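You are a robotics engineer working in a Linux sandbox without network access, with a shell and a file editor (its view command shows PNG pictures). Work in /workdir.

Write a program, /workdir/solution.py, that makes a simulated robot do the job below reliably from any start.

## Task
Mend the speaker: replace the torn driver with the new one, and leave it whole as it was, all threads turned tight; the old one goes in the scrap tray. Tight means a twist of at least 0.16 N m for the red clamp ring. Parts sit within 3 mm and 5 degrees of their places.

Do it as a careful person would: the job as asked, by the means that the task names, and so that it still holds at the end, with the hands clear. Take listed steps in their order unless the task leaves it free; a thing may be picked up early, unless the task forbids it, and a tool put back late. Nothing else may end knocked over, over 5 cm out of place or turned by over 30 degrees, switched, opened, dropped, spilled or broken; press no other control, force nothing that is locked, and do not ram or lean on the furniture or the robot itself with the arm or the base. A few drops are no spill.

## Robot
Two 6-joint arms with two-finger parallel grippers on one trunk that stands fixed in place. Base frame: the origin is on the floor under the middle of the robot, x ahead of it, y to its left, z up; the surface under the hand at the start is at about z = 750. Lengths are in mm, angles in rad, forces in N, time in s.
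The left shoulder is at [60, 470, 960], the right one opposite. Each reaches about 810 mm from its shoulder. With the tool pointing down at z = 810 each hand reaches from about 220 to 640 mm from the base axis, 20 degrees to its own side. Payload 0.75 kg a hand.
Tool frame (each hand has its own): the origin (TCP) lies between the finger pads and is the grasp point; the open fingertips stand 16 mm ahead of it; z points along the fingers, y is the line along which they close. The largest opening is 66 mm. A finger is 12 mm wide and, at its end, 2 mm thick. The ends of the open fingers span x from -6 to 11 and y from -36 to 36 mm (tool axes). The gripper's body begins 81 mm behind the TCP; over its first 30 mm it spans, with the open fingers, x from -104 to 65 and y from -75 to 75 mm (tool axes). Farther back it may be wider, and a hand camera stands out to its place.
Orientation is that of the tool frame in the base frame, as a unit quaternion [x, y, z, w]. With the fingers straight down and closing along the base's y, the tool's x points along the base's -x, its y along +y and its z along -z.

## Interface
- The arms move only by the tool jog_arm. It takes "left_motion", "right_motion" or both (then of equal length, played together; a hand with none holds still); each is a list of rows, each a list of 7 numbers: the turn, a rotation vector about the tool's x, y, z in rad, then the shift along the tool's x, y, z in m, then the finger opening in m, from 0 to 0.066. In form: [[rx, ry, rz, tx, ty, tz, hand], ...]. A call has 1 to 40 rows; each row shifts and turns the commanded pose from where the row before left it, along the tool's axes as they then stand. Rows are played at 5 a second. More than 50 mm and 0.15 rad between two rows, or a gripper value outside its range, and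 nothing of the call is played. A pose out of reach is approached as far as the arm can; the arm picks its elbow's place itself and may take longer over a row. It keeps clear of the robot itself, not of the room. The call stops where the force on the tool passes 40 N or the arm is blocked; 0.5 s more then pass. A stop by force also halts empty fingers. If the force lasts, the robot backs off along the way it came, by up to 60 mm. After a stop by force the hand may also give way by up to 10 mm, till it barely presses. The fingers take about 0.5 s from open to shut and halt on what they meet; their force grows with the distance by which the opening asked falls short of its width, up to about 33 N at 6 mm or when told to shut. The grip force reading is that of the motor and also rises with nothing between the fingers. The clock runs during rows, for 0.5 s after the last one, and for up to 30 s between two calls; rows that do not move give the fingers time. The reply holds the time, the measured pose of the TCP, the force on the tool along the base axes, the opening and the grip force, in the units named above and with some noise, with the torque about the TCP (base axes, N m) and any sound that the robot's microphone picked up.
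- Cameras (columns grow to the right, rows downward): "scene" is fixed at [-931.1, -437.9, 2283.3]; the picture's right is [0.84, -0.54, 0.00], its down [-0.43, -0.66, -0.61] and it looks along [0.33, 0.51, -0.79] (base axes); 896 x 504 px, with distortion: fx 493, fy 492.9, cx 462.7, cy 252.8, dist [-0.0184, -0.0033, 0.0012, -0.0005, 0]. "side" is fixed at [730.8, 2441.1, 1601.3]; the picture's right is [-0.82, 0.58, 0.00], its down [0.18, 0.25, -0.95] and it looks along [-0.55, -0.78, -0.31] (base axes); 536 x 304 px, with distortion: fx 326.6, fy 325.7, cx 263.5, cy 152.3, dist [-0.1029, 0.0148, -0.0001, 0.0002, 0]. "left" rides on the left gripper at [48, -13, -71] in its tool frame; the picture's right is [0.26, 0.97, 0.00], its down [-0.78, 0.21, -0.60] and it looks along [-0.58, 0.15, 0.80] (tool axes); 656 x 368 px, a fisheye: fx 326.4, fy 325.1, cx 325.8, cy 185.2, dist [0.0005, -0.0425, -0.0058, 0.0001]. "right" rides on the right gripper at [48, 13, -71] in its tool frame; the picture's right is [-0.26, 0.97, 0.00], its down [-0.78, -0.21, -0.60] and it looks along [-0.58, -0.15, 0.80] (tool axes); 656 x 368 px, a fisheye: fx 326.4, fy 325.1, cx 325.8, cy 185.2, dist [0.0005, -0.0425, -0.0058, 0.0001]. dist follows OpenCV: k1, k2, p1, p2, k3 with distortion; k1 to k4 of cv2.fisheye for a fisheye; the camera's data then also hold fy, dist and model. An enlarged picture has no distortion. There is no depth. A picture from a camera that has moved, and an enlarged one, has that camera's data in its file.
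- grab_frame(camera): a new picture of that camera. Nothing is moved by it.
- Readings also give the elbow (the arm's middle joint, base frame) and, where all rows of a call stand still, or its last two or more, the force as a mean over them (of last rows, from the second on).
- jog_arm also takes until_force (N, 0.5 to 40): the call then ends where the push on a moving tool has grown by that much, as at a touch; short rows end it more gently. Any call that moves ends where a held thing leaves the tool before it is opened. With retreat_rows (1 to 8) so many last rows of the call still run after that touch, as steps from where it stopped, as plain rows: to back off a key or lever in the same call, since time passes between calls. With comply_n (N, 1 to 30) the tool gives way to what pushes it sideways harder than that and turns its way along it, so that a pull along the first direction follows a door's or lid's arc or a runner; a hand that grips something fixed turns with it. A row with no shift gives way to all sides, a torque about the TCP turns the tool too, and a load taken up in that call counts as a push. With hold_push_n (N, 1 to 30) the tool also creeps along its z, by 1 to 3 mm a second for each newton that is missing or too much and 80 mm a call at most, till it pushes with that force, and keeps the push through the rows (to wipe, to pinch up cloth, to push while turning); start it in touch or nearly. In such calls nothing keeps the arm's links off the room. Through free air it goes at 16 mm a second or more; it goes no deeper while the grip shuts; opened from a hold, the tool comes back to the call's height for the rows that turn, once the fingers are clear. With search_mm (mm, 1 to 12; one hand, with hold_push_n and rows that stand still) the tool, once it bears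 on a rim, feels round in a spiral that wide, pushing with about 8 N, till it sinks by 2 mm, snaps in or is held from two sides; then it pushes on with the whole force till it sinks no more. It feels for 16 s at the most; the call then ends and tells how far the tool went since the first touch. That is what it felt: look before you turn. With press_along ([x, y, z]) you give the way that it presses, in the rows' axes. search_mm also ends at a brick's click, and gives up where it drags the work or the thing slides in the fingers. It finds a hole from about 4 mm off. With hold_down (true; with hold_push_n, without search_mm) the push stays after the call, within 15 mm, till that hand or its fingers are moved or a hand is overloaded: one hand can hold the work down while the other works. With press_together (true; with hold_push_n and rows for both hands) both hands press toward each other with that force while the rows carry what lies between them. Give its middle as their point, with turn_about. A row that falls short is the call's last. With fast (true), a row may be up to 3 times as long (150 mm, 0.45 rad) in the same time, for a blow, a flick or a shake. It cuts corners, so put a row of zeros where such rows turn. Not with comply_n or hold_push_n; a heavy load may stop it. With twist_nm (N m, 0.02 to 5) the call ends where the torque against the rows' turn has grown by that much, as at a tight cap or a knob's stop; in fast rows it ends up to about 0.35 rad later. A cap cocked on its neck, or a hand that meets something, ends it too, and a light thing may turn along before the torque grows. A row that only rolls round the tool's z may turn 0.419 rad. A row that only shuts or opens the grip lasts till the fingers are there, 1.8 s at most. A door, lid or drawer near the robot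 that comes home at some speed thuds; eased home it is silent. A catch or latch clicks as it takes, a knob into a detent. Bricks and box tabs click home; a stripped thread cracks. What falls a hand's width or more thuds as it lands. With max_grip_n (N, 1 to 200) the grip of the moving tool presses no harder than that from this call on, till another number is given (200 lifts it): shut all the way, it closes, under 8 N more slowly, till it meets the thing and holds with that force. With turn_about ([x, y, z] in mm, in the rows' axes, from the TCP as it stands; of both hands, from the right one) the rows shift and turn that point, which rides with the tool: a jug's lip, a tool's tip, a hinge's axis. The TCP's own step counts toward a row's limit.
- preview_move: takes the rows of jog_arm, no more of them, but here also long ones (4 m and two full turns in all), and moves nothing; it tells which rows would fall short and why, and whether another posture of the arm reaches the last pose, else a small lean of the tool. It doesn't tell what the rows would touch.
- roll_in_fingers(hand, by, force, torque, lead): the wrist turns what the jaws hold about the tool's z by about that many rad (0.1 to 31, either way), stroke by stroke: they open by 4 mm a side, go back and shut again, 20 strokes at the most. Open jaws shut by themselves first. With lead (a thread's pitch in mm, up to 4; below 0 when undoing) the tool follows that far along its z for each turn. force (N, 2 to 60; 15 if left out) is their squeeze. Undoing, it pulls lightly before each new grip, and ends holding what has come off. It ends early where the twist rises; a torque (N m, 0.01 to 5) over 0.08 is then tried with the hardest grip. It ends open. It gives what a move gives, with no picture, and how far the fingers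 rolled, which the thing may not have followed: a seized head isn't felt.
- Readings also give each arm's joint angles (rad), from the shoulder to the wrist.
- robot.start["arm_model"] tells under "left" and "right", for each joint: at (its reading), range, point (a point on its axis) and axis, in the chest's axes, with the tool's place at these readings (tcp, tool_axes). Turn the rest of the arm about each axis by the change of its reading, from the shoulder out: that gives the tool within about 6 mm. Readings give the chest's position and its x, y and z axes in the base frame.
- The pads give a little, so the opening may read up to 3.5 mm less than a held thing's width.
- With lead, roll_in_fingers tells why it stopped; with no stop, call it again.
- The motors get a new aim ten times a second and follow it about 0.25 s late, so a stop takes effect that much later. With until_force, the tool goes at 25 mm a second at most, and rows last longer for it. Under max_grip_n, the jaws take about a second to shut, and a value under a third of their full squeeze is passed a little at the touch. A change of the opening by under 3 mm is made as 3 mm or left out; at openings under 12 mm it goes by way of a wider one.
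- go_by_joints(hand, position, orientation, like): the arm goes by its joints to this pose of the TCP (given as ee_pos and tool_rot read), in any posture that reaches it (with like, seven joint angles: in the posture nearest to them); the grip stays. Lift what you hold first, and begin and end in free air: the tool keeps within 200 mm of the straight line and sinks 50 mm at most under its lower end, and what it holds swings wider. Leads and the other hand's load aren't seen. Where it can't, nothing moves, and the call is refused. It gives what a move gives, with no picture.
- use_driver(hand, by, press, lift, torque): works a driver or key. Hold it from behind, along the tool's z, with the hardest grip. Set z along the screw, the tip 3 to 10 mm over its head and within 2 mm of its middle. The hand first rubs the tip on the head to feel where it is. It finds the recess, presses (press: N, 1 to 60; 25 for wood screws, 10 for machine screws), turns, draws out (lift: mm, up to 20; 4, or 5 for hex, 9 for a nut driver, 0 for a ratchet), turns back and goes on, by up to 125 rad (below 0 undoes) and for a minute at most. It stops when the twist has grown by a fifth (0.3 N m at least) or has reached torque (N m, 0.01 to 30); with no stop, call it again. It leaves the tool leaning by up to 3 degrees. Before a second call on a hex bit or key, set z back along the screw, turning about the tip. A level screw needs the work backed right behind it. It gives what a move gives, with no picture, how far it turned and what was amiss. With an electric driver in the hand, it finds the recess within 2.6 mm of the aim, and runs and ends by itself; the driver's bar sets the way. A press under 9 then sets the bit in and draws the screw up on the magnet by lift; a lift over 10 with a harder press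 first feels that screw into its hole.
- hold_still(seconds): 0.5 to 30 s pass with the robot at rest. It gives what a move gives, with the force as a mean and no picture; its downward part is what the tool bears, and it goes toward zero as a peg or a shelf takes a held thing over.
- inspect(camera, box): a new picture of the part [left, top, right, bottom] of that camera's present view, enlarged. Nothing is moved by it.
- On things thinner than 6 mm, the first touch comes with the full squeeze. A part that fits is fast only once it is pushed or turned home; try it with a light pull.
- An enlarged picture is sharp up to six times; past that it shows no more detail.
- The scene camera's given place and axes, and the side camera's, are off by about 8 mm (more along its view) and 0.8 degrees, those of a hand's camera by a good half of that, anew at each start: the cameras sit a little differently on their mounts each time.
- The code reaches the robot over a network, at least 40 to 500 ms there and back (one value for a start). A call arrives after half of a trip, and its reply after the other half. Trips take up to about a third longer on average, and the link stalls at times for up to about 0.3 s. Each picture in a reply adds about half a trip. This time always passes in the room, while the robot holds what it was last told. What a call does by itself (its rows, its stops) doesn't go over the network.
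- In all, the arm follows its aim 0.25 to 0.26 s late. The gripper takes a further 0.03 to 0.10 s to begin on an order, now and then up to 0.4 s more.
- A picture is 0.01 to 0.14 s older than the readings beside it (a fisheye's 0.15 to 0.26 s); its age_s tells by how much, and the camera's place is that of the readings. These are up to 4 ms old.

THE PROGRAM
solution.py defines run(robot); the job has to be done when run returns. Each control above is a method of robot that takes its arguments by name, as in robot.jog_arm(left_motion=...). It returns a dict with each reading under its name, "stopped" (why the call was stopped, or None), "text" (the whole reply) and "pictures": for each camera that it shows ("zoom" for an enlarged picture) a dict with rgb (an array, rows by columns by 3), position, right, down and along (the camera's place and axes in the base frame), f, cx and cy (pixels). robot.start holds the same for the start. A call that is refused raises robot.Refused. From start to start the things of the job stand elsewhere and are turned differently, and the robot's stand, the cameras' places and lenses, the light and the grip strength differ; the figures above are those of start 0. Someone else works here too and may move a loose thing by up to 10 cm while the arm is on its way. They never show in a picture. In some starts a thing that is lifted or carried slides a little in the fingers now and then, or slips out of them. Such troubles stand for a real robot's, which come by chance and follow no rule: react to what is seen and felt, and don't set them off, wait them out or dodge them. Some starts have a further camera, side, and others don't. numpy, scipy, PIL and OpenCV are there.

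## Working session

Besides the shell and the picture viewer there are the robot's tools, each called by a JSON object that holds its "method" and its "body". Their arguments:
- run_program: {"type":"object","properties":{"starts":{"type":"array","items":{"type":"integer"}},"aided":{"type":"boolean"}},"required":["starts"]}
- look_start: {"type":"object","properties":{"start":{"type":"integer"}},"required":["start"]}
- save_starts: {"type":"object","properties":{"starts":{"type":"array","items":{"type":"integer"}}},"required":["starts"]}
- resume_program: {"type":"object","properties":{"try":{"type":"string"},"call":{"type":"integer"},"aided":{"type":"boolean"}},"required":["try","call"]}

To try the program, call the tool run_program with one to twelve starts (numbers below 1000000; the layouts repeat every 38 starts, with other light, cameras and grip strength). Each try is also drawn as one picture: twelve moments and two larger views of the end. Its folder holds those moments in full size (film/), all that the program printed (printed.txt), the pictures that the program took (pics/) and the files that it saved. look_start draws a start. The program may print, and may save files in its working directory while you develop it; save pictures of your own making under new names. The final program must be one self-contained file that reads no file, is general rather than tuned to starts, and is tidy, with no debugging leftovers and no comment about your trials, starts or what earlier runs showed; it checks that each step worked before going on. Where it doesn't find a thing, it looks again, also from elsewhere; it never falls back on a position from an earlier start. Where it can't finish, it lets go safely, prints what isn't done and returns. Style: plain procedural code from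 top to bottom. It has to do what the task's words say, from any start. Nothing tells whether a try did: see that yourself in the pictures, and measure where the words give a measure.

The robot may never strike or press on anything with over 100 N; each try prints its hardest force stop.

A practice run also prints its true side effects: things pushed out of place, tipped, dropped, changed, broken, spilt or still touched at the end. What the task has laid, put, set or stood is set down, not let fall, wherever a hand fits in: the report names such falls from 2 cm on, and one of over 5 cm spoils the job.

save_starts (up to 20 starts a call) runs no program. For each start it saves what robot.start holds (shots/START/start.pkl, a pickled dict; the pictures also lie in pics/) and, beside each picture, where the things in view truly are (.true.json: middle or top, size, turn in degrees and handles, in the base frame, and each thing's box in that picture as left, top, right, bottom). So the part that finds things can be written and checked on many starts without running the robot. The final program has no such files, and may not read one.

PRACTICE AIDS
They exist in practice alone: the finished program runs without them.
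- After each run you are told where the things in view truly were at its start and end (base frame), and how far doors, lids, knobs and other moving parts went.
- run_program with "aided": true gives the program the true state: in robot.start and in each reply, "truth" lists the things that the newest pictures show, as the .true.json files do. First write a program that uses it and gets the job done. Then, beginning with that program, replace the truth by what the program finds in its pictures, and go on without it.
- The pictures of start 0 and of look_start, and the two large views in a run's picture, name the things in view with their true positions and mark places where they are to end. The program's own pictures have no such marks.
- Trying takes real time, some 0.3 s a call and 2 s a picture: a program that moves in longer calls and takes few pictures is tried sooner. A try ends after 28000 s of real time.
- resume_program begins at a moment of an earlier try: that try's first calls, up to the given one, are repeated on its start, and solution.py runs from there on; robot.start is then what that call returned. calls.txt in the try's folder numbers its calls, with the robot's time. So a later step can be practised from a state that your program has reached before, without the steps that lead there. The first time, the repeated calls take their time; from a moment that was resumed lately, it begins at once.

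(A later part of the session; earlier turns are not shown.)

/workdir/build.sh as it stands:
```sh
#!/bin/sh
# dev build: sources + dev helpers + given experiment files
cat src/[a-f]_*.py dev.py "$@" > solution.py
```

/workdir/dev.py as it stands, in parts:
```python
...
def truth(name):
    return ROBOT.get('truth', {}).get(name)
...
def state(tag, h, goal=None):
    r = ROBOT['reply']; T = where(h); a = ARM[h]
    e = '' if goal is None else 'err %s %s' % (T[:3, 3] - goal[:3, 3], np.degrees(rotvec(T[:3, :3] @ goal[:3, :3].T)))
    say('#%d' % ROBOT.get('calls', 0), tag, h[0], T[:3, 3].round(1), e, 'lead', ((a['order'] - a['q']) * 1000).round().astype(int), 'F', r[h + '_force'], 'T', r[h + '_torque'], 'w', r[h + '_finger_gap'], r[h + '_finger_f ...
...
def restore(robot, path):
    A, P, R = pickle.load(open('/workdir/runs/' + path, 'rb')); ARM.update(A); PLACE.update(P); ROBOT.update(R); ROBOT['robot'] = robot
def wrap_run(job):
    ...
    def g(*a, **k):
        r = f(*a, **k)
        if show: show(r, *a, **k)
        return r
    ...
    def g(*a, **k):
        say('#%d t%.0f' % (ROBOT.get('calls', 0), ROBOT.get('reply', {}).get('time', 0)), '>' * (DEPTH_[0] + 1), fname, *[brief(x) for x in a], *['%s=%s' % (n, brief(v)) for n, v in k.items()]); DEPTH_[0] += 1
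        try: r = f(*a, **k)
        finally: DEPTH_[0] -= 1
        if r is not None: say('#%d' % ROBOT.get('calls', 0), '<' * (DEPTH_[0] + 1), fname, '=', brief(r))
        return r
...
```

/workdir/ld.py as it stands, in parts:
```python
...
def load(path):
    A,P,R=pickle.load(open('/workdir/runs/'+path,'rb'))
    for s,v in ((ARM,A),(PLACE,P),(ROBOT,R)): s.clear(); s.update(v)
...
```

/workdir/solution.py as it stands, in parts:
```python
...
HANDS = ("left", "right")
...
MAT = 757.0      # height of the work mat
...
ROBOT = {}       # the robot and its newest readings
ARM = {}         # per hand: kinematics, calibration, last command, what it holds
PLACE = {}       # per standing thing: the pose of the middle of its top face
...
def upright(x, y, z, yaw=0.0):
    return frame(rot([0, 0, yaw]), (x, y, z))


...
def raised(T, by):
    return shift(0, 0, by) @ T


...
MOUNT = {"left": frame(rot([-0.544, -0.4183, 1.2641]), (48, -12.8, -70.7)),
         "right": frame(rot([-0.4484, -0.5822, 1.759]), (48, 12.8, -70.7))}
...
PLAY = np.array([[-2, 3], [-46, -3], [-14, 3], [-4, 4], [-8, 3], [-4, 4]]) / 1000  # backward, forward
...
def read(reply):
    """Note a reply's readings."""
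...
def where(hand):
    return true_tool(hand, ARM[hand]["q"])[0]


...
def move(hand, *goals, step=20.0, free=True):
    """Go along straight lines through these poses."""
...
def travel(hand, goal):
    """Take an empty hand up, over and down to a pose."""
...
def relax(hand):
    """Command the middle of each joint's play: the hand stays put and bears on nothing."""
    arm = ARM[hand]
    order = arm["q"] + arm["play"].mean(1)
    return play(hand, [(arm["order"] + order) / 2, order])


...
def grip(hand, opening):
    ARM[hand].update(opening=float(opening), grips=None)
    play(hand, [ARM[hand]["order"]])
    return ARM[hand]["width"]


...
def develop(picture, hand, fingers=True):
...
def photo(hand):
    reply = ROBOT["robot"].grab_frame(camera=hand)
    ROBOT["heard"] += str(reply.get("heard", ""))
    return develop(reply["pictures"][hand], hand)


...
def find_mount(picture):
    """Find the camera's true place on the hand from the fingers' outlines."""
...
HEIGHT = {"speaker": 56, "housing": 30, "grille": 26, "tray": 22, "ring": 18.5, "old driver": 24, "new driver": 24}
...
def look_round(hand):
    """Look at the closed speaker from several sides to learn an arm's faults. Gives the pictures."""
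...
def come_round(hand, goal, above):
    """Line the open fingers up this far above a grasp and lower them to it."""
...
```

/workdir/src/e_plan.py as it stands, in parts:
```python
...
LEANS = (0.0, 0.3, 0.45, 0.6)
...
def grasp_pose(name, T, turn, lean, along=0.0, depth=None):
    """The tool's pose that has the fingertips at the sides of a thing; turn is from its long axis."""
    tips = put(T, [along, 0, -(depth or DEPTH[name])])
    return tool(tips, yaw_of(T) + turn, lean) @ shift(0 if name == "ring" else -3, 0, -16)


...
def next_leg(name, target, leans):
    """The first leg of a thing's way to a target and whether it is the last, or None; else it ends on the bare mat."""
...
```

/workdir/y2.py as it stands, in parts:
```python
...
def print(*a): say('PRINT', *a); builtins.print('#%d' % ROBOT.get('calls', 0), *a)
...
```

```bash
cd /workdir; ls runs/060_start162 runs/060_start162/pics | head -20; tail -45 runs/060_start162/calls.txt | cut -c1-200; grep -h "grille middle" -o /dev/null; python - <<'EOF'
import pickle,glob
# final grille heights in dev runs, for comparison
for f in sorted(glob.glob('/workdir/runs/05[2-9]*/state.pkl')):
    try: A,P,R=pickle.load(open(f,'rb'))
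    except Exception as e: continue
    t=R.get('truth',{}).get('grey speaker grille')
    if t: print(f.split('/')[-2], t['centre'][2], t.get('foot_top_z'), R['heard'].count('pop'), R['heard'].count('snap'), end=' | ')
EOF
```

```text
runs/060_start162:
calls.txt
film
film.png
pics
printed.txt
solution.py

runs/060_start162/pics:
000_left.json
000_left.png
000_right.json
000_right.png
000_scene.json
000_scene.png
000_side.json
000_side.png
006_left.json
006_left.png
009_left.json
441 930.1 s grab_frame
442 934.0 s jog_arm
443 934.3 s grab_frame
444 936.7 s jog_arm
445 938.1 s jog_arm
446 938.5 s grab_frame
447 940.3 s jog_arm
448 944.0 s jog_arm
449 945.4 s jog_arm
450 946.8 s jog_arm
451 948.5 s jog_arm
452 949.8 s jog_arm
453 950.8 s jog_arm
454 953.9 s jog_arm
455 954.9 s go_by_joints
456 960.4 s jog_arm
457 965.0 s jog_arm
458 965.3 s grab_frame
459 969.1 s jog_arm
460 969.5 s grab_frame
461 971.9 s jog_arm
462 973.3 s jog_arm
463 973.6 s grab_frame
464 975.5 s jog_arm
465 979.1 s jog_arm
466 980.8 s jog_arm
467 981.1 s grab_frame
468 984.9 s jog_arm
469 988.0 s jog_arm
470 988.3 s grab_frame
471 991.5 s jog_arm
472 993.2 s jog_arm
473 994.8 s jog_arm
474 996.7 s jog_arm
475 997.9 s jog_arm
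476 999.1 s jog_arm
477 1002.8 s jog_arm
478 1004.6 s jog_arm
479 1008.9 s jog_arm
480 1009.2 s grab_frame
481 1010.7 s jog_arm
482 1011.7 s jog_arm
483 1013.2 s jog_arm
484 1014.2 s go_by_joints
485 1019.3 s jog_arm
052_start114 800.0 [787.0, 813.0] 1 1 | 052_start119 800.0 [787.0, 813.0] 1 1 | 052_start123 800.0 [787.0, 813.0] 1 1 | 052_start124 800.0 [787.0, 813.0] 1 1 | 052_start47 800.0 [787.0, 813.0] 1 1 | 052_start51 800.0 [787.0, 813.0] 2 2 | 052_start52 800.0 [787.0, 813.0] 1 1 | 052_start53 800.0 [787.0, 813.0] 1 1 | 054_start137 800.0 [787.0, 813.0] 1 1 | 054_start138 800.0 [787.0, 813.0] 1 1 | 054_start139 800.0 [787.0, 813.0] 2 2 | 054_start140 800.0 [787.0, 813.0] 1 1 | 054_start141 800.0 [787.0, 813.0] 1 1 | 054_start142 800.0 [787.0, 813.0] 1 1 | 054_start143 800.0 [787.0, 813.0] 1 1 | 054_start144 800.0 [787.0, 813.0] 1 1 | 054_start145 800.0 [787.0, 813.0] 1 1 | 054_start146 800.0 [787.0, 813.0] 1 1 | 054_start147 770.0 [757.0, 783.0] 1 0 | 054_start148 800.0 [787.0, 813.0] 1 1 | 055_start147 770.0 [757.0, 783.0] 1 0 | 056_start147 770.0 [757.0, 783.0] 1 0 | 057_start147 770.0 [757.0, 783.0] 1 0 | 058_start147 770.0 [757.0, 783.0] 1 0 | 059_start149 800.0 [787.0, 813.0] 1 1 | 059_start150 800.0 [787.0, 813.0] 1 1 | 059_start151 800.0 [787.0, 813.0] 1 1 | 059_start152 800.0 [787.0, 813.0] 1 1 | 059_start153 800.0 [787.0, 813.0] 1 1 | 059_start154 800.0 [787.0, 813.0] 1 1 | 059_start155 800.0 [787.0, 813.0] 1 1 | 059_start156 800.0 [787.0, 813.0] 1 1 | 059_start157 800.0 [787.0, 813.0] 1 1 | 059_start158 800.0 [787.0, 813.0] 1 1 | 059_start159 800.0 [787.0, 813.0] 1 1 | 059_start160 800.0 [787.0, 813.0] 1 1 | 
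```

```bash
cd /workdir; sed -n 395,441p runs/060_start162/calls.txt | tr '\n' ';' | sed 's/ s / /g; s/jog_arm/j/g; s/grab_frame/PIC/g'; ls runs/060_start162/pics/*.png | tail -14 | xargs -n1 basename | tr '\n' ' '; python - <<'EOF'
import cv2,glob,numpy as np
fs=sorted(glob.glob('/workdir/runs/060_start162/pics/*.png'))[-12:]
ims=[]
for f in fs:
    im=cv2.resize(cv2.imread(f),(492,276)); cv2.putText(im,f.split('/')[-1],(5,20),0,0.6,(255,255,255),2); ims.append(im)
cv2.imwrite('/workdir/tmp/m.png',np.vstack([np.hstack(ims[i:i+3]) for i in range(0,12,3)]))
EOF
```

```text
395 848.3 j;396 848.6 PIC;397 850.3 j;398 852.0 j;399 853.8 j;400 855.3 j;401 856.7 j;402 857.9 j;403 859.2 j;404 860.4 j;405 861.6 j;406 862.8 j;407 865.5 j;408 867.3 j;409 868.4 go_by_joints;410 874.2 j;411 874.5 PIC;412 875.1 PIC;413 878.9 j;414 879.2 PIC;415 881.5 j;416 883.1 j;417 883.4 PIC;418 885.2 j;419 889.3 j;420 889.6 PIC;421 891.8 j;422 893.9 j;423 894.2 PIC;424 896.0 j;425 898.5 j;426 900.2 j;427 900.5 PIC;428 903.2 j;429 908.1 j;430 908.4 PIC;431 911.3 j;432 912.7 j;433 915.8 j;434 917.6 j;435 919.4 j;436 920.7 j;437 921.7 j;438 924.3 j;439 926.2 j;440 929.8 j;441 930.1 PIC;466_right.png 469_right.png 472_right.png 477_right.png 480_right.png 491_right.png 493_right.png 496_right.png 509_right.png 511_right.png 514_right.png 518_right.png 521_right.png 532_right.png 
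```

View /workdir/tmp/m.png

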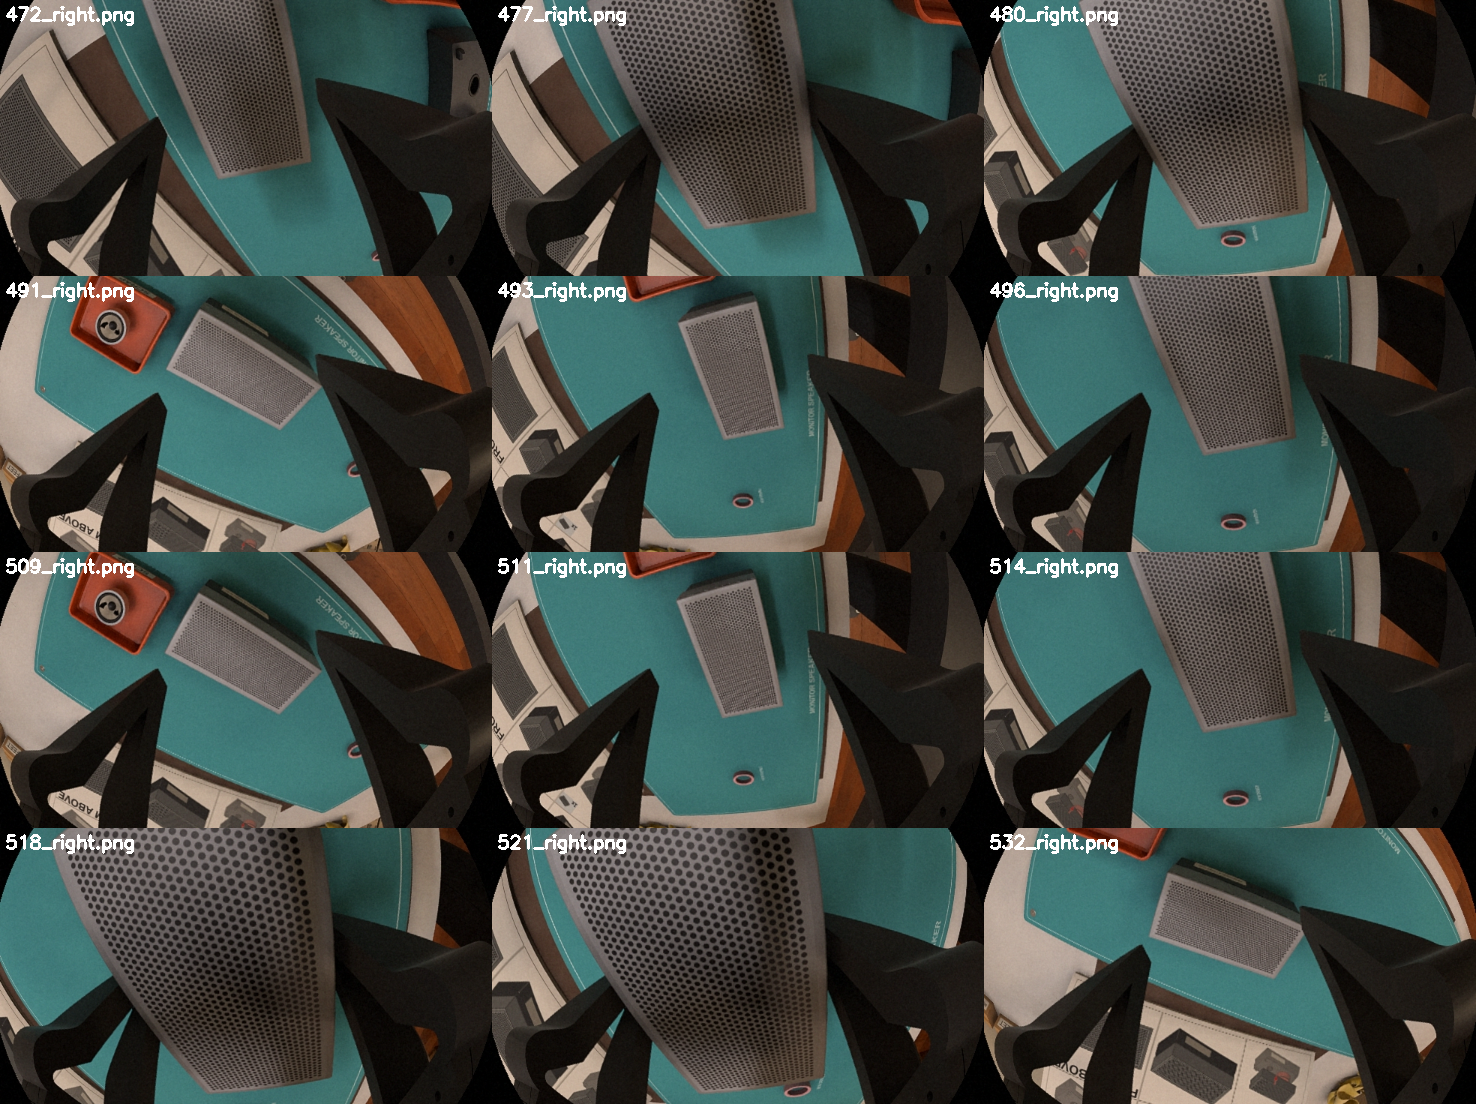

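```bash
cd /workdir; ls runs/052_start124/*.pkl; sed -n '/^def grasp_pose/,/^def /p;/^DEPTH/p;/^OPENING/p;/^def turns/,/^def /p' src/e_plan.py; cat > z3.py <<'EOF'
def job(robot):
    restore(robot, '052_start124/state.pkl')
    ROBOT.update(sightings=[], heard='', calls=485, truth={})
    read(robot.start)
    for h in HANDS: ARM[h].update(order=ARM[h]['q'] + PLAY.mean(1), fault=np.zeros(18), mount=MOUNT[h], anchored=False, parked=False, play=PLAY.copy(), opening=66.0, holds=None, grips=None)
    for h in HANDS: find_mount(develop(photo(h), h, fingers=False))
    PLACE.clear(); PLACE['speaker'] = upright(458, -80, MAT + HEIGHT['speaker'], np.radians(-83))
    look_round('right')
    def show(tag):
        photo('right'); g, h = truth('grey speaker grille'), truth('black speaker housing')
        builtins.print(tag, g['centre'], g['foot_top_z'], g['tilt'], h['centre'], h['foot_top_z'], h['tilt'], repr(ROBOT['heard']))
    show('start')
    way = next_leg('speaker', PLACE['speaker'], LEANS)[0][1]
    goal = grasp_pose('speaker', PLACE['speaker'], *way, depth=14)
    ARM['right']['opening'] = 66
    travel('right', raised(goal, 35)); come_round('right', goal, 22); grip('right', 0); show('gripped')
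    start = where('right')
    move('right', raised(start, 10), step=2, free=False); show('lifted')
    move('right', start, step=2, free=False); relax('right'); grip('right', 66); show('back')
run = wrap_run(job)
EOF
cp solution.py old/clean_ctx12.py; ./build.sh y2.py z3.py
```

```text
runs/052_start124/cp117.pkl
runs/052_start124/cp177.pkl
runs/052_start124/cp205.pkl
runs/052_start124/cp266.pkl
runs/052_start124/cp361.pkl
runs/052_start124/cp37.pkl
runs/052_start124/cp389.pkl
runs/052_start124/cp417.pkl
runs/052_start124/cp422.pkl
runs/052_start124/keep.pkl
runs/052_start124/rec.pkl
runs/052_start124/state.pkl
DEPTH = {"speaker": 35, "housing": 10, "grille": 13, "ring": 11, "old driver": 6.5, "new driver": 6.5}
OPENING = {"speaker": 66, "housing": 66, "grille": 66, "ring": 60, "old driver": 54, "new driver": 54}
def grasp_pose(name, T, turn, lean, along=0.0, depth=None):
    """The tool's pose that has the fingertips at the sides of a thing; turn is from its long axis."""
    tips = put(T, [along, 0, -(depth or DEPTH[name])])
    return tool(tips, yaw_of(T) + turn, lean) @ shift(0 if name == "ring" else -3, 0, -16)


def turns(hand, name, T):
def turns(hand, name, T):
    """The ways round in which a hand may take a thing, the handiest first."""
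    ahead = bearing(hand, T) - yaw_of(T)
    if name in ROUND:
        return [ahead + extra for extra in SWIVELS]
    awkwardness = {turn: abs(wrap(turn - ahead)) for turn in (0, np.pi)}
    return [turn for turn in sorted(awkwardness, key=awkwardness.get) if awkwardness[turn] < 2.4]


def on_mat(name, T):
```

{"method": "resume_program", "body": {"try": "060_start162", "call": 485, "aided": true}}

```text
start 162: the program ran to its end; ended at 1076 s after 30 calls; force stops 0; side effects: none; picture: runs/061_start162/film.png
truly, at the start (base frame, mm): black speaker housing middle [458.0, -80.0, 777.0], turned -83.0 degrees; new driver middle [358.0, 187.0, 769.0], turned -90.0 degrees; grey speaker grille middle [458.0, -80.0, 800.0], turned -83.0 degrees; scrap top [408.0, -217.0, 761.0], turned -91.0 degrees; teal kit board middle [440.0, -8.0, 758.0], turned -91.0 degrees; scrap tray middle [408.0, -217.0, 768.0], turned -91.0 degrees; leaflet middle [729.0, -10.0, 883.0], turned -87.0 degrees
truly, at the end (base frame, mm): black speaker housing middle [458.0, -79.0, 777.0], turned -83.0 degrees; new driver middle [456.0, -57.0, 794.0], turned -117.0 degrees; grey speaker grille middle [459.0, -79.0, 801.0], turned -83.0 degrees; scrap top [408.0, -217.0, 761.0], turned -91.0 degrees; teal kit board middle [440.0, -8.0, 758.0], turned -91.0 degrees; scrap tray middle [408.0, -217.0, 768.0], turned -91.0 degrees; leaflet middle [729.0, -10.0, 883.0], turned -87.0 degrees; yellow cloth middle [704.0, 422.0, 772.0], its own corners [[594.0, 391.0, 751.0], [717.0, 386.0, 751.0], [748.0, 503.0, 751.0], [675.0, 368.0, 772.0]], 18% lying open
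start [458.0, -80.0, 801.0] [788.0, 814.0] 0 [458.0, -80.0, 777.0] [757.0, 797.0] 0 ''
gripped [460.0, -79.0, 801.0] [788.0, 815.0] 1 [460.0, -79.0, 778.0] [757.0, 798.0] 1 ''
lifted [461.0, -77.0, 808.0] [794.0, 821.0] 1 [461.0, -77.0, 784.0] [764.0, 805.0] 0 ''
back [459.0, -79.0, 801.0] [788.0, 814.0] 0 [458.0, -79.0, 777.0] [757.0, 797.0] 0 ''
```

```bash
cd /workdir; cp old/clean_ctx12.py solution.py; md5sum solution.py; cat src/a_geom.py | head -80; cat src/e_plan.py
```

```text
f871a3e9782a7ec5e65799877a554408  solution.py
"""Mend the speaker: grille off, clamp ring off, driver swapped, ring tight, grille on.

Lengths are in mm, angles in rad; poses are 4 x 4 matrices in the base frame.
"""
from itertools import product

import cv2
import numpy as np
from scipy.spatial import ConvexHull
from scipy.spatial.transform import Rotation

HANDS = ("left", "right")
SIDE = {"left": 1, "right": -1}
OTHER = {"left": "right", "right": "left"}
UP = np.array([0.0, 0.0, 1.0])
MAT = 757.0      # height of the work mat
TRAVEL = 865.0   # from this height on an empty hand passes over everything on the mat

ROBOT = {}       # the robot and its newest readings
ARM = {}         # per hand: kinematics, calibration, last command, what it holds
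PLACE = {}       # per standing thing: the pose of the middle of its top face


class Mishap(Exception):
    """A step did not work out; it is tried anew after another look."""


# ---------------------------------------------------------------- geometry

def rot(v):
    return cv2.Rodrigues(np.asarray(v, float))[0]


def rotvec(R):
    return Rotation.from_matrix(R[:3, :3]).as_rotvec()


def frame(R=np.eye(3), t=(0, 0, 0)):
    T = np.eye(4)
    T[:3, :3], T[:3, 3] = R, t
    return T


def shift(x, y, z):
    return frame(t=(x, y, z))


def upright(x, y, z, yaw=0.0):
    return frame(rot([0, 0, yaw]), (x, y, z))


def inv(T):
    return frame(T[:3, :3].T, -T[:3, :3].T @ T[:3, 3])


def put(T, points):
    return np.asarray(points, float) @ T[:3, :3].T + T[:3, 3]


def nudge(x):
    return frame(rot(x[3:6]), x[:3])


def gap_between(A, B):
    """The shift and turn that lead from pose A to pose B, in A's axes."""
    D = inv(A) @ B
    return np.r_[D[:3, 3], rotvec(D)]


def yaw_of(T):
    return np.arctan2(T[1, 0], T[0, 0])


def tilt_of(T):
    return np.arccos(np.clip(T[2, 2], -1, 1))


def lies(T):
    """Whether a thing lies on its side or leans."""
    return tilt_of(T) > 0.17


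# ---------------------------------------------------------------- planning

CELLS = np.mgrid[AREA[0]:AREA[1]:4, AREA[2]:AREA[3]:4, MAT:MAT + 1][..., 0].transpose(1, 2, 0)
LEANS = (0.0, 0.3, 0.45, 0.6)
SWIVELS = (0, 0.4, -0.4, 0.8, -0.8, 1.2, -1.2)
# How far the fingertips go down a thing's sides, where along a box they may, and how wide they open for it.
DEPTH = {"speaker": 35, "housing": 10, "grille": 13, "ring": 11, "old driver": 6.5, "new driver": 6.5}
ALONG = {"speaker": (0, -14, 14), "housing": (0, -14, 14), "grille": (0, -20, 20, -36, 36)}
OPENING = {"speaker": 66, "housing": 66, "grille": 66, "ring": 60, "old driver": 54, "new driver": 54}
LEEWAY = {"speaker": 35, "housing": 28, "grille": 28}   # room under a carried box, which may tilt or slide down


def footprint(name, T, margin):
    """The map's cells under a thing."""
    x, y = np.abs(put(inv(middle_of(name, T)), CELLS)[..., :2]).transpose(2, 0, 1)
    a, b = HALF[name]
    if name in ROUND:
        return np.hypot(x, y) < a + margin
    return np.hypot(np.maximum(x - a, 0), np.maximum(y - b, 0)) < margin


def map_mat(pictures):
    """Note where the teal mat is bare of its pink holder and all else. What a known thing hides is taken to be bare."""
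    seen, green, pink = np.zeros((3, *CELLS.shape[:2]))
    for picture in pictures:
        picture = dict(picture, hidden=picture["hidden"].copy())
        for name, T in PLACE.items():
            a, b = HALF[name]
            cover(picture, put(inv(eye(picture)) @ T, corners(name) * [1 + 4 / a, 1 + 4 / b, 1]))
        uv = pixels(picture, put(inv(eye(picture)), CELLS.reshape(-1, 3))).reshape(*CELLS.shape[:2], 2)
        colours, shows = sample(picture["soft"], uv), ~unseen(picture, uv) * (1 if calibrated(picture["hand"]) else 0.1)
        seen += shows
        green += shows * teal(colours)
        pink += shows * reddish(colours, 1.15)
    surely = cv2.morphologyEx(np.uint8(green > 0.6 * seen), cv2.MORPH_OPEN, np.ones((7, 7)))
    _, patches, sizes, _ = cv2.connectedComponentsWithStats(surely)
    mat = np.argwhere(sizes[patches, cv2.CC_STAT_AREA] * surely > 600)[:, ::-1].astype(np.int32)
    within = cv2.fillConvexPoly(np.zeros_like(surely), cv2.convexHull(mat), 1)
    bare = cv2.morphologyEx(within * (green >= 0.25 * seen), cv2.MORPH_CLOSE, np.ones((3, 3))) > 0
    ROBOT["bare"] = bare & (cv2.morphologyEx(np.uint8(pink > 0.25 * seen), cv2.MORPH_CLOSE, np.ones((7, 7))) == 0)


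def relief(*ignored):
    """How high things stand above the mat, cell by cell; what is not bare mat counts as a low obstacle."""
    heights = np.where(ROBOT["bare"], 0.0, 9.0)
    shapes = [(name, T) for name, T in PLACE.items() if name not in ignored]
    shapes += [("ring", T @ shift(BOSS, 0, 10)) for name, T in shapes if name == "housing"]   # the bare boss
    for name, T in shapes:
        heights = np.maximum(heights, footprint(name, T, 2) * (put(T, corners(name))[:, 2].max() - MAT))
    return cv2.dilate(heights, np.ones((3, 3)))


def cell_of(points):
    return np.clip(np.round((points[..., :2] - CELLS[0, 0, :2]) / 4).astype(int), 0, np.array(CELLS.shape[:2]) - 1)


def height_under(heights, points):
    cells = cell_of(points)
    return heights[cells[..., 0], cells[..., 1]]


def hand_points(opening):
    """Points on the parts of the hand that come lowest, in the tool's axes."""
    half, points = opening / 2, []
    for a, b in (((-3, half, 16), (-12, half + 3, -14)), ((10, half, 16), (14, half + 3, -14)),
                 ((-3, half + 3, 16), (-33, half + 35, -55)), ((10, half + 3, 16), (28, half + 35, -55)),
                 ((55, 0, -74), (55, 24, -74)), ((65, 0, -88), (65, 24, -88)), ((25, 0, -81), (25, 75, -81)),
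                 ((-92, 0, -93), (-92, 21, -93)), ((-112, 0, -104), (-112, 21, -104))):
        points += list(np.linspace(a, b, 8))
    return np.vstack([points, np.multiply(points, [1, -1, 1])])


def handy(hand, T):
    return easy(hand, T) and easy(hand, aloft(T))


def workable(hand, T, opening, heights):
    """Whether the hand can come down to this pose from above without meeting anything."""
    if not handy(hand, T):
        return False
    points = put(T, hand_points(opening))
    return (points[:, 2] > MAT + height_under(heights, points) + 2).all()


def grasp_pose(name, T, turn, lean, along=0.0, depth=None):
    """The tool's pose that has the fingertips at the sides of a thing; turn is from its long axis."""
    tips = put(T, [along, 0, -(depth or DEPTH[name])])
    return tool(tips, yaw_of(T) + turn, lean) @ shift(0 if name == "ring" else -3, 0, -16)


def turns(hand, name, T):
    """The ways round in which a hand may take a thing, the handiest first."""
    ahead = bearing(hand, T) - yaw_of(T)
    if name in ROUND:
        return [ahead + extra for extra in SWIVELS]
    awkwardness = {turn: abs(wrap(turn - ahead)) for turn in (0, np.pi)}
    return [turn for turn in sorted(awkwardness, key=awkwardness.get) if awkwardness[turn] < 2.4]


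def on_mat(name, T):
    in_tray = name in ROUND and "tray" in PLACE and (np.abs(gap_between(PLACE["tray"], T)[:2]) < HALF["tray"]).all()
    return T[2, 3] < MAT + HEIGHT[name] + 8 and not in_tray


def ways_to_take(hand, name, T, lean, along, heights):
    """The turns at which a hand can take or leave a thing at this pose; a seat has room round it."""
    return [turn for turn in turns(hand, name, T)
            if workable(hand, grasp_pose(name, T, turn, lean, along), OPENING[name], heights * on_mat(name, T))]


def direct_leg(name, source, target, leans, heights, alongs=(0,)):
    """How one hand brings a thing from source to target: (hand, (turn, lean, along), target), or None."""
    for along, lean, hand in product(alongs, leans, nearest_first(target)):
        ends = ways_to_take(hand, name, target, lean, along, heights)
        for turn in ways_to_take(hand, name, source, lean, along, heights) if ends else ():
            if name in ROUND:
                return hand, (turn, lean, along), target @ upright(0, 0, 0, ends[0] - turn)
            if turn in ends:
                return hand, (turn, lean, along), target
    return None


def scatter(T):
    """Where a thing may come to stand that is set down at this pose."""
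    return (shift(x, y, 0) @ T @ upright(0, 0, 0, turn) for x, y, turn in ((4, 4, 0.04), (4, -4, -0.04), (-3, 0, 0)))


def leans_for(name):
    return LEANS if name == "grille" or on_mat(name, PLACE[name]) else LEANS[:1]


def can_take(name):
    return bool(direct_leg(name, PLACE[name], PLACE[name], leans_for(name), relief(name), ALONG.get(name, (0,))))


def grasps_at(name, T, heights):
    """All grasps with which a thing can be taken or left at this pose."""
    return {(hand, lean, turn * (name not in ROUND)) for hand, lean in product(HANDS, LEANS)
            for turn in ways_to_take(hand, name, T, lean, 0, heights)}


def next_leg(name, target, leans):
    """The first leg of a thing's way to a target and whether it is the last, or None; else it ends on the bare mat."""
    if not can_take(name):
        return None
    source, heights, alongs, first_leans = PLACE[name], relief(name), ALONG.get(name, (0,)), leans_for(name)
    leg = direct_leg(name, source, target, [lean for lean in leans if lean in first_leans], heights, alongs[:3])
    if leg:
        return leg, True
    spots = list(free_spots(name, between(source, target, 0.5)))

    def relay(leads_on):
        fallback = None
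        for spot in filter(leads_on, spots):
            leg = direct_leg(name, source, spot, first_leans, heights, alongs)
            if leg and all(map(leads_on, scatter(spot))):
                return leg
            fallback = fallback or leg
        return fallback

    def one_leg_off(T):
        return direct_leg(name, T, target, leans, heights)

    leg = relay(one_leg_off)
    if not leg:   # then a leaning hand has to bring it nearer in between
        useful = set().union(*[grasps_at(name, spot, heights) for spot in filter(one_leg_off, spots)])
        leg = relay(lambda T: useful & grasps_at(name, T, heights))
    return leg and (leg, False)


def free_spots(name, near, lanes=()):
    """Poses at which a thing can stand on bare mat: first the near ones that are roomy and off these lanes."""
    free = np.uint8(relief(name) == 0)
    for other in ROBOT["fallen"] & set(PLACE) - {name}:
        free[footprint(other, PLACE[other], 30)] = 0
    quiet = free.copy()
    for lane in lanes:
        cv2.line(quiet, *[cell_of(T[:3, 3])[::-1].tolist() for T in lane], 0, 10)
    rooms = [4 * cv2.distanceTransform(area, cv2.DIST_L2, 5) for area in (free, quiet)]
    middles = CELLS[:80:3, ::3].reshape(-1, 3)
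    a, b = HALF[name]
    core = corners(name) * [1 - 8 / a, 1 - 8 / b, 0]
    core = np.vstack([core, core / 2])
    spots = []
    for swivel in [0] if name in ROUND else np.arange(-1.2, 1.21, 0.15):
        yaw = yaw_of(near) + swivel
        points = middles[:, None] + put(upright(0, 0, 0, yaw), core)
        margin, berth = [height_under(room, points).min(1) - 8 for room in rooms]
        cost = np.linalg.norm(middles[:, :2] - near[:2, 3], axis=1) + 70 * abs(swivel)
        cost += 6 * np.maximum(0, 25 - margin) + 4 * np.maximum(0, 45 - berth)
        spots += [(c, x, y, yaw) for c, (x, y, _) in zip(cost[margin > 6], middles[margin > 6])]
    for _, x, y, yaw in sorted(spots):
        yield upright(x, y, MAT + HEIGHT[name], yaw)


def worker_for(speaker, spare=0):
    """The hand that best reaches the boss and the middle of a speaker from straight above, or None."""
    def strain(hand):
        return max(stretch(hand, tool((*put(speaker, [x, 0, 0])[:2], TRAVEL), 0)) for x in (0, BOSS))

    hand = min(HANDS, key=strain)
    return hand if strain(hand) < REACH - spare else None


def pull_poses(speaker, puller):
    """Both hands lean apart along the speaker: one on the grille, the other below it on the housing."""
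    end = SIDE[puller] * np.sign(speaker[1, 0])
    turn = np.pi * (end > 0)
    return {puller: grasp_pose("speaker", speaker, turn, 0.8, 2 * end, 12),
            OTHER[puller]: grasp_pose("speaker", speaker, turn + np.pi, 0.85, -12 * end, 40)}


def puller_for(speaker, heights, spare=0):
    """The hand that pulls the grille off a speaker at this pose, or None if the job cannot be done there."""
    worker = worker_for(speaker, spare + 10)
    for puller in (worker, OTHER[worker]) if worker else ():
        if all(workable(hand, T, 66, heights) and stretch(hand, T) < REACH - spare
               for hand, T in pull_poses(speaker, puller).items()):
            return puller
    return None


def work_spot(name):
    """The nearest pose at which a thing is in comfortable reach; the speaker, of both hands."""
    heights = relief(name)
    for spare in (45, 25, 0):
        for spot in free_spots(name, PLACE[name]):
            if all(worker_for(T, spare + 10) and (name != "speaker" or puller_for(T, heights, spare))
                   for T in scatter(spot)):
                return spot
    raise RuntimeError("there is no room on the mat for the %s" % name)


def drivers_ways():
    """The poses that each driver has yet to pass: where it is, where it is handed from arm to arm, and its seat."""
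    ways = []
    for name, leans in (("old driver", LEANS), ("new driver", LEANS[:1])):
        if name in PLACE and SEAT[name][0] in PLACE:
            leg, last = next_leg(name, seat_of(name), leans) or (None, True)
            ways.append([PLACE[name], *([] if last else [leg[2]]), seat_of(name)])
    return ways


def spot_aside(hand):
    """Where the hand can leave what it holds: if possible out of the way, and one leg from the housing."""
    name, grasp, heights = ARM[hand]["holds"], ARM[hand]["grasp"], relief()
    ways, best, least = drivers_ways(), ARM[hand]["source"], np.inf
    relays = [T for way in ways for T in way[1:-1]]
    for spot in free_spots(name, held(hand), [lane for way in ways for lane in zip(way, way[1:])]):
        flaws = 2 * any((np.abs(gap_between(spot, T)[:2]) < np.add(HALF[name], 45)).all() for T in relays)
        if flaws < least and workable(hand, spot @ inv(grasp), OPENING[name], heights):
            if name in SEAT:
                flaws += not all(direct_leg(name, T, seat_of(name), LEANS[:1], heights) for T in scatter(spot))
            if flaws < least:
                best, least = spot, flaws
            if least == 0:
                break
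    return best


def askew_grasp(name, heading, lean, beyond):
    """The tool's pose nearest to this heading and lean that closes across a round part, however that lies."""
    T = tool(put(PLACE[name], [0, 0, 4 - HEIGHT[name] if overturned(PLACE[name]) else -4.7]), heading, lean)
    hinge = np.cross(PLACE[name][:3, 2], T[:3, 1])
    skew = np.arcsin(PLACE[name][:3, 2] @ T[:3, 1])
    T[:3, :3] = rot(skew * hinge / (np.linalg.norm(hinge) + 1e-9)) @ T[:3, :3]
    return T @ shift(-4, 0, beyond - 16), skew


def lookout(T):
    """A pose short of a grasp from which the camera sees what is to be taken."""
    return raised(T, 60) if T[2, 0] > 0 else T @ shift(0, 0, -60)


def way_to_stand(name, opening, beyond, heights):
    """How to take a fallen round part and stand it up: (hand, opening, grasp's figures, the tool's last pose), or None.

    One grasp turns it by a quarter turn at most; an overturned part is first laid on its side."""
    ways = []
    headings = axis_heading(PLACE[name]) + np.arange(24) * np.pi / 12
    for heading, lean in product(headings, (0, -0.2, 0.35, -0.38, 0.65, -0.55, 0.85)):
        T, skew = askew_grasp(name, heading, lean, beyond)
        x, _, z = PLACE[name][:3, 2] @ T[:3, :3]
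        last_lean = np.clip(np.arctan2(-x, -z), -0.55, 0.95)
        left_over = abs(np.arctan2(-x, -z) - last_lean)
        cost = 2 * left_over + abs(skew) + 0.3 * abs(lean) + 0.3 * abs(last_lean)
        if abs(skew) < 0.5 and left_over < 1.9:
            cost += sum(distance(T, tried) < 20 and np.linalg.norm(gap_between(T, tried)[3:]) < 0.7
                        for tried in ROBOT["tried"])
            ways += [(cost + stretch(hand, T) / 1000, hand, (heading, lean, beyond), last_lean) for hand in HANDS
                     if workable(hand, T, opening, heights) and workable(hand, lookout(T), opening, heights)]
    spots = list(free_spots(name, PLACE[name]))[:300]
    for _, hand, figures, last_lean in sorted(ways):
        body = put(inv(askew_grasp(name, *figures)[0]) @ PLACE[name], corners(name))
        for spot, swivel in product(spots, (0, 0.7, -0.7, 1.4, -1.4, 2.1, -2.1)):
            T = tool((*spot[:2, 3], 0), bearing(hand, spot) + swivel, last_lean)
            T = raised(T, MAT - put(T, body)[:, 2].min())
            if workable(hand, T, OPENING[name], heights):
                return hand, opening, figures, T
    return None


def room_for(name):
    """The nearest loose neighbour of a thing that can be moved away, and where to; or None."""
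    for margin, (other, T) in product((8, 16, 28), PLACE.items()):
        loose = other not in (name, "tray") and on_mat(other, T) and not lies(T) and not lies_on(name, other)
        if loose and (footprint(name, PLACE[name], margin) & footprint(other, T, 1)).any():
            spot = work_spot(other)
            if next_leg(other, spot, LEANS):
                return other, spot
    return None
```

{"method": "run_program", "body": {"starts": [173,174,175,176,177,178,179,180,181,182]}}

```text
start 173: the program ran to its end; ended at 773 s after 413 calls; force stops 0; side effects: none; picture: runs/062_start173/film.png
truly, at the start (base frame, mm): black speaker housing middle [464.0, 77.0, 777.0], turned -49.0 degrees; new driver middle [364.0, -50.0, 769.0], turned 9.0 degrees; grey speaker grille middle [464.0, 77.0, 800.0], turned -49.0 degrees; scrap top [407.0, -206.0, 761.0], turned -90.0 degrees; scrap tray middle [407.0, -206.0, 768.0], turned -90.0 degrees; teal kit board middle [436.0, 4.0, 758.0], turned -90.0 degrees
truly, at the end (base frame, mm): black speaker housing middle [464.0, 78.0, 777.0], turned -49.0 degrees; grey speaker grille middle [464.0, 78.0, 800.0], turned -48.0 degrees; torn driver middle [405.0, -220.0, 773.0], turned -53.0 degrees; scrap top [407.0, -206.0, 761.0], turned -90.0 degrees; scrap tray middle [407.0, -206.0, 768.0], turned -90.0 degrees; teal kit board middle [436.0, 4.0, 758.0], turned -90.0 degrees; yellow cloth middle [704.0, 422.0, 772.0], its own corners [[594.0, 391.0, 751.0], [718.0, 385.0, 751.0], [748.0, 502.0, 751.0], [675.0, 368.0, 772.0]], 18% lying open
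Once more: the old driver slipped out of the fingers
The speaker is mended.

start 174: the program ran to its end; ended at 870 s after 431 calls; force stops 0; side effects: none; picture: runs/062_start174/film.png
truly, at the start (base frame, mm): black speaker housing middle [413.0, 30.0, 777.0], turned -80.0 degrees; new driver middle [328.0, 63.0, 769.0], turned -101.0 degrees; grey speaker grille middle [413.0, 30.0, 800.0], turned -80.0 degrees; scrap top [418.0, -215.0, 761.0], turned -90.0 degrees; scrap tray middle [418.0, -215.0, 768.0], turned -90.0 degrees; teal kit board middle [448.0, -5.0, 758.0], turned -90.0 degrees
truly, at the end (base frame, mm): black speaker housing middle [413.0, 28.0, 777.0], turned -80.0 degrees; grey speaker grille middle [413.0, 28.0, 800.0], turned -80.0 degrees; torn driver middle [422.0, -212.0, 773.0], turned -104.0 degrees; scrap top [418.0, -215.0, 761.0], turned -90.0 degrees; scrap tray middle [418.0, -215.0, 768.0], turned -90.0 degrees; teal kit board middle [448.0, -5.0, 758.0], turned -90.0 degrees; yellow cloth middle [704.0, 422.0, 772.0], its own corners [[594.0, 391.0, 751.0], [718.0, 385.0, 751.0], [748.0, 502.0, 751.0], [675.0, 368.0, 772.0]], 18% lying open
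The speaker is mended.

start 175: the program ran to its end; ended at 964 s after 447 calls; force stops 0; side effects: none; picture: runs/062_start175/film.png
truly, at the start (base frame, mm): black speaker housing middle [421.0, -69.0, 777.0], turned -137.0 degrees; new driver middle [328.0, 148.0, 769.0], turned 121.0 degrees; grey speaker grille middle [421.0, -69.0, 800.0], turned -137.0 degrees; scrap top [414.0, -223.0, 761.0], turned -89.0 degrees; scrap tray middle [414.0, -223.0, 768.0], turned -89.0 degrees; teal kit board middle [439.0, -12.0, 758.0], turned -89.0 degrees; leaflet middle [729.0, -6.0, 883.0], turned -89.0 degrees
truly, at the end (base frame, mm): black speaker housing middle [422.0, -69.0, 777.0], turned -137.0 degrees; new driver middle [437.0, -53.0, 794.0], turned 52.0 degrees; red clamp ring middle [438.0, -54.0, 800.0], turned -125.0 degrees; grey speaker grille middle [422.0, -69.0, 800.0], turned -137.0 degrees; torn driver middle [415.0, -222.0, 773.0], turned -107.0 degrees; scrap top [414.0, -223.0, 761.0], turned -89.0 degrees; scrap tray middle [414.0, -223.0, 768.0], turned -89.0 degrees; teal kit board middle [440.0, -12.0, 758.0], turned -89.0 degrees; yellow cloth middle [704.0, 422.0, 772.0], its own corners [[594.0, 391.0, 751.0], [717.0, 386.0, 751.0], [748.0, 503.0, 751.0], [675.0, 368.0, 772.0]], 18% lying open
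Once more: the new driver is not where it was
Once more: the new driver has moved
The speaker is mended.

start 176: the program ran to its end; ended at 751 s after 344 calls; force stops 0; side effects: none; picture: runs/062_start176/film.png
truly, at the start (base frame, mm): black speaker housing middle [380.0, -92.0, 777.0], turned -43.0 degrees; new driver middle [475.0, 52.0, 769.0], turned -115.0 degrees; grey speaker grille middle [380.0, -92.0, 800.0], turned -43.0 degrees; scrap top [418.0, -315.0, 761.0], turned -90.0 degrees; scrap tray middle [418.0, -315.0, 768.0], turned -90.0 degrees; teal kit board middle [448.0, -105.0, 758.0], turned -90.0 degrees
truly, at the end (base frame, mm): black speaker housing middle [382.0, -84.0, 777.0], turned -49.0 degrees; grey speaker grille middle [382.0, -84.0, 800.0], turned -49.0 degrees; torn driver middle [420.0, -314.0, 773.0], turned -74.0 degrees; scrap top [419.0, -315.0, 761.0], turned -90.0 degrees; scrap tray middle [419.0, -315.0, 768.0], turned -90.0 degrees; teal kit board middle [448.0, -105.0, 758.0], turned -90.0 degrees; yellow cloth middle [704.0, 322.0, 772.0], its own corners [[594.0, 291.0, 751.0], [718.0, 285.0, 751.0], [748.0, 402.0, 751.0], [675.0, 268.0, 772.0]], 18% lying open
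The speaker is mended.

start 177: the program ran to its end; ended at 859 s after 417 calls; force stops 0; side effects: none; picture: runs/062_start177/film.png
truly, at the start (base frame, mm): black speaker housing middle [454.0, -31.0, 777.0], turned -38.0 degrees; new driver middle [329.0, 174.0, 769.0], turned -27.0 degrees; grey speaker grille middle [454.0, -31.0, 800.0], turned -38.0 degrees; scrap top [400.0, -274.0, 761.0], turned -90.0 degrees; teal kit board middle [431.0, -64.0, 758.0], turned -90.0 degrees; scrap tray middle [400.0, -274.0, 768.0], turned -90.0 degrees; leaflet middle [713.0, -59.0, 883.0], turned -89.0 degrees
truly, at the end (base frame, mm): black speaker housing middle [456.0, -33.0, 777.0], turned -39.0 degrees; grey speaker grille middle [456.0, -33.0, 800.0], turned -39.0 degrees; torn driver middle [402.0, -273.0, 773.0], turned -58.0 degrees; scrap top [401.0, -274.0, 761.0], turned -90.0 degrees; scrap tray middle [401.0, -274.0, 768.0], turned -90.0 degrees; teal kit board middle [431.0, -64.0, 758.0], turned -90.0 degrees; yellow cloth middle [704.0, 372.0, 772.0], its own corners [[594.0, 341.0, 751.0], [718.0, 335.0, 751.0], [748.0, 452.0, 751.0], [675.0, 318.0, 772.0]], 18% lying open
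The speaker is mended.

start 178: the program ran to its end; ended at 842 s after 430 calls; force stops 0; side effects: none; picture: runs/062_start178/film.png
truly, at the start (base frame, mm): black speaker housing middle [524.0, 143.0, 777.0], turned -126.0 degrees; new driver middle [367.0, 177.0, 769.0], turned -177.0 degrees; grey speaker grille middle [524.0, 143.0, 800.0], turned -126.0 degrees; scrap top [418.0, -215.0, 761.0], turned -90.0 degrees; teal kit board middle [448.0, -5.0, 758.0], turned -90.0 degrees; scrap tray middle [418.0, -215.0, 768.0], turned -90.0 degrees; leaflet middle [740.0, -7.0, 883.0], turned -88.0 degrees; yellow cloth middle [704.0, 422.0, 772.0], its own corners [[594.0, 391.0, 751.0], [718.0, 385.0, 751.0], [748.0, 502.0, 751.0], [675.0, 368.0, 772.0]], 18% lying open
truly, at the end (base frame, mm): black speaker housing middle [524.0, 144.0, 777.0], turned -126.0 degrees; grey speaker grille middle [524.0, 144.0, 800.0], turned -126.0 degrees; torn driver middle [421.0, -213.0, 773.0], turned -80.0 degrees; scrap tray middle [418.0, -215.0, 768.0], turned -90.0 degrees; teal kit board middle [448.0, -5.0, 758.0], turned -90.0 degrees; yellow cloth middle [704.0, 422.0, 772.0], its own corners [[594.0, 391.0, 751.0], [718.0, 385.0, 751.0], [748.0, 502.0, 751.0], [675.0, 368.0, 772.0]], 18% lying open
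The speaker is mended.

start 179: the program ran to its end; ended at 884 s after 460 calls; force stops 1, the hardest at 40 N; side effects: none; picture: runs/062_start179/film.png
truly, at the start (base frame, mm): black speaker housing middle [488.0, 190.0, 777.0], turned -72.0 degrees; new driver middle [370.0, 89.0, 769.0], turned 85.0 degrees; grey speaker grille middle [488.0, 190.0, 800.0], turned -72.0 degrees; scrap top [409.0, -223.0, 761.0], turned -90.0 degrees; teal kit board middle [438.0, -13.0, 758.0], turned -90.0 degrees; scrap tray middle [409.0, -223.0, 768.0], turned -90.0 degrees; leaflet middle [721.0, -12.0, 883.0], turned -89.0 degrees
truly, at the end (base frame, mm): black speaker housing middle [483.0, 177.0, 777.0], turned -73.0 degrees; grey speaker grille middle [483.0, 177.0, 800.0], turned -73.0 degrees; torn driver middle [411.0, -222.0, 773.0], turned -106.0 degrees; scrap top [409.0, -223.0, 761.0], turned -90.0 degrees; scrap tray middle [409.0, -223.0, 768.0], turned -90.0 degrees; teal kit board middle [438.0, -13.0, 758.0], turned -90.0 degrees; yellow cloth middle [704.0, 422.0, 772.0], its own corners [[594.0, 391.0, 751.0], [718.0, 385.0, 751.0], [748.0, 502.0, 751.0], [675.0, 368.0, 772.0]], 18% lying open
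truly, parts that move: spares box lid turns from 90 (shut) to 0 (open) degrees: -0 at the start, -0 to -0 on the way, -0 at the end
Once more: the tray has moved
The speaker is mended.

start 180: the program ran to its end; ended at 852 s after 464 calls; force stops 0; side effects: none; picture: runs/062_start180/film.png
truly, at the start (base frame, mm): black speaker housing middle [412.0, 12.0, 777.0], turned -72.0 degrees; new driver middle [359.0, 176.0, 769.0], turned 60.0 degrees; grey speaker grille middle [412.0, 12.0, 800.0], turned -72.0 degrees; scrap top [418.0, -265.0, 761.0], turned -90.0 degrees; teal kit board middle [448.0, -55.0, 758.0], turned -90.0 degrees; scrap tray middle [418.0, -265.0, 768.0], turned -90.0 degrees; leaflet middle [747.0, -58.0, 883.0], turned -89.0 degrees
truly, at the end (base frame, mm): black speaker housing middle [413.0, 11.0, 777.0], turned -72.0 degrees; new driver middle [406.0, 32.0, 794.0], turned 44.0 degrees; red clamp ring middle [406.0, 32.0, 800.0], turned -64.0 degrees; grey speaker grille middle [413.0, 11.0, 800.0], turned -72.0 degrees; torn driver middle [421.0, -262.0, 773.0], turned -102.0 degrees; scrap top [419.0, -265.0, 761.0], turned -90.0 degrees; scrap tray middle [419.0, -265.0, 768.0], turned -90.0 degrees; teal kit board middle [448.0, -55.0, 758.0], turned -90.0 degrees; yellow cloth middle [704.0, 372.0, 772.0], its own corners [[594.0, 341.0, 751.0], [718.0, 336.0, 751.0], [748.0, 453.0, 751.0], [675.0, 318.0, 772.0]], 18% lying open
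Once more: the ring slipped out of the fingers
Once more: the housing has moved
The speaker is mended.

start 181: the program ran to its end; ended at 775 s after 418 calls; force stops 0; side effects: none; picture: runs/062_start181/film.png
truly, at the start (base frame, mm): black speaker housing middle [512.0, 94.0, 777.0], turned -116.0 degrees; new driver middle [320.0, 36.0, 769.0], turned 84.0 degrees; grey speaker grille middle [512.0, 94.0, 800.0], turned -116.0 degrees; scrap top [407.0, -211.0, 761.0], turned -90.0 degrees; teal kit board middle [435.0, 0.0, 758.0], turned -90.0 degrees; scrap tray middle [407.0, -211.0, 768.0], turned -90.0 degrees; leaflet middle [740.0, -16.0, 883.0], turned -89.0 degrees
truly, at the end (base frame, mm): black speaker housing middle [511.0, 94.0, 777.0], turned -116.0 degrees; grey speaker grille middle [511.0, 94.0, 800.0], turned -116.0 degrees; torn driver middle [407.0, -211.0, 773.0], turned -105.0 degrees; scrap top [407.0, -210.0, 761.0], turned -90.0 degrees; scrap tray middle [407.0, -210.0, 768.0], turned -90.0 degrees; teal kit board middle [435.0, 0.0, 758.0], turned -90.0 degrees; yellow cloth middle [704.0, 422.0, 772.0], its own corners [[594.0, 391.0, 751.0], [718.0, 385.0, 751.0], [748.0, 502.0, 751.0], [675.0, 368.0, 772.0]], 18% lying open
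The speaker is mended.

start 182: the program ran to its end; ended at 787 s after 426 calls; force stops 0; side effects: none; picture: runs/062_start182/film.png
truly, at the start (base frame, mm): black speaker housing middle [471.0, -95.0, 777.0], turned -99.0 degrees; new driver middle [329.0, 41.0, 769.0], turned -79.0 degrees; grey speaker grille middle [471.0, -95.0, 800.0], turned -99.0 degrees; scrap top [410.0, -226.0, 761.0], turned -90.0 degrees; teal kit board middle [441.0, -16.0, 758.0], turned -90.0 degrees; scrap tray middle [410.0, -226.0, 768.0], turned -90.0 degrees; leaflet middle [733.0, -12.0, 883.0], turned -92.0 degrees
truly, at the end (base frame, mm): black speaker housing middle [471.0, -96.0, 777.0], turned -99.0 degrees; new driver middle [474.0, -74.0, 794.0], turned -94.0 degrees; red clamp ring middle [474.0, -74.0, 800.0], turned -95.0 degrees; grey speaker grille middle [471.0, -96.0, 800.0], turned -99.0 degrees; torn driver middle [413.0, -225.0, 773.0], turned -108.0 degrees; scrap top [410.0, -226.0, 761.0], turned -90.0 degrees; scrap tray middle [410.0, -226.0, 768.0], turned -90.0 degrees; teal kit board middle [441.0, -17.0, 758.0], turned -90.0 degrees; yellow cloth middle [704.0, 422.0, 772.0], its own corners [[594.0, 391.0, 751.0], [718.0, 385.0, 751.0], [748.0, 502.0, 751.0], [675.0, 368.0, 772.0]], 18% lying open
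The speaker is mended.
```

```bash
cd /workdir; md5sum solution.py
```

```text
f871a3e9782a7ec5e65799877a554408  solution.py
```

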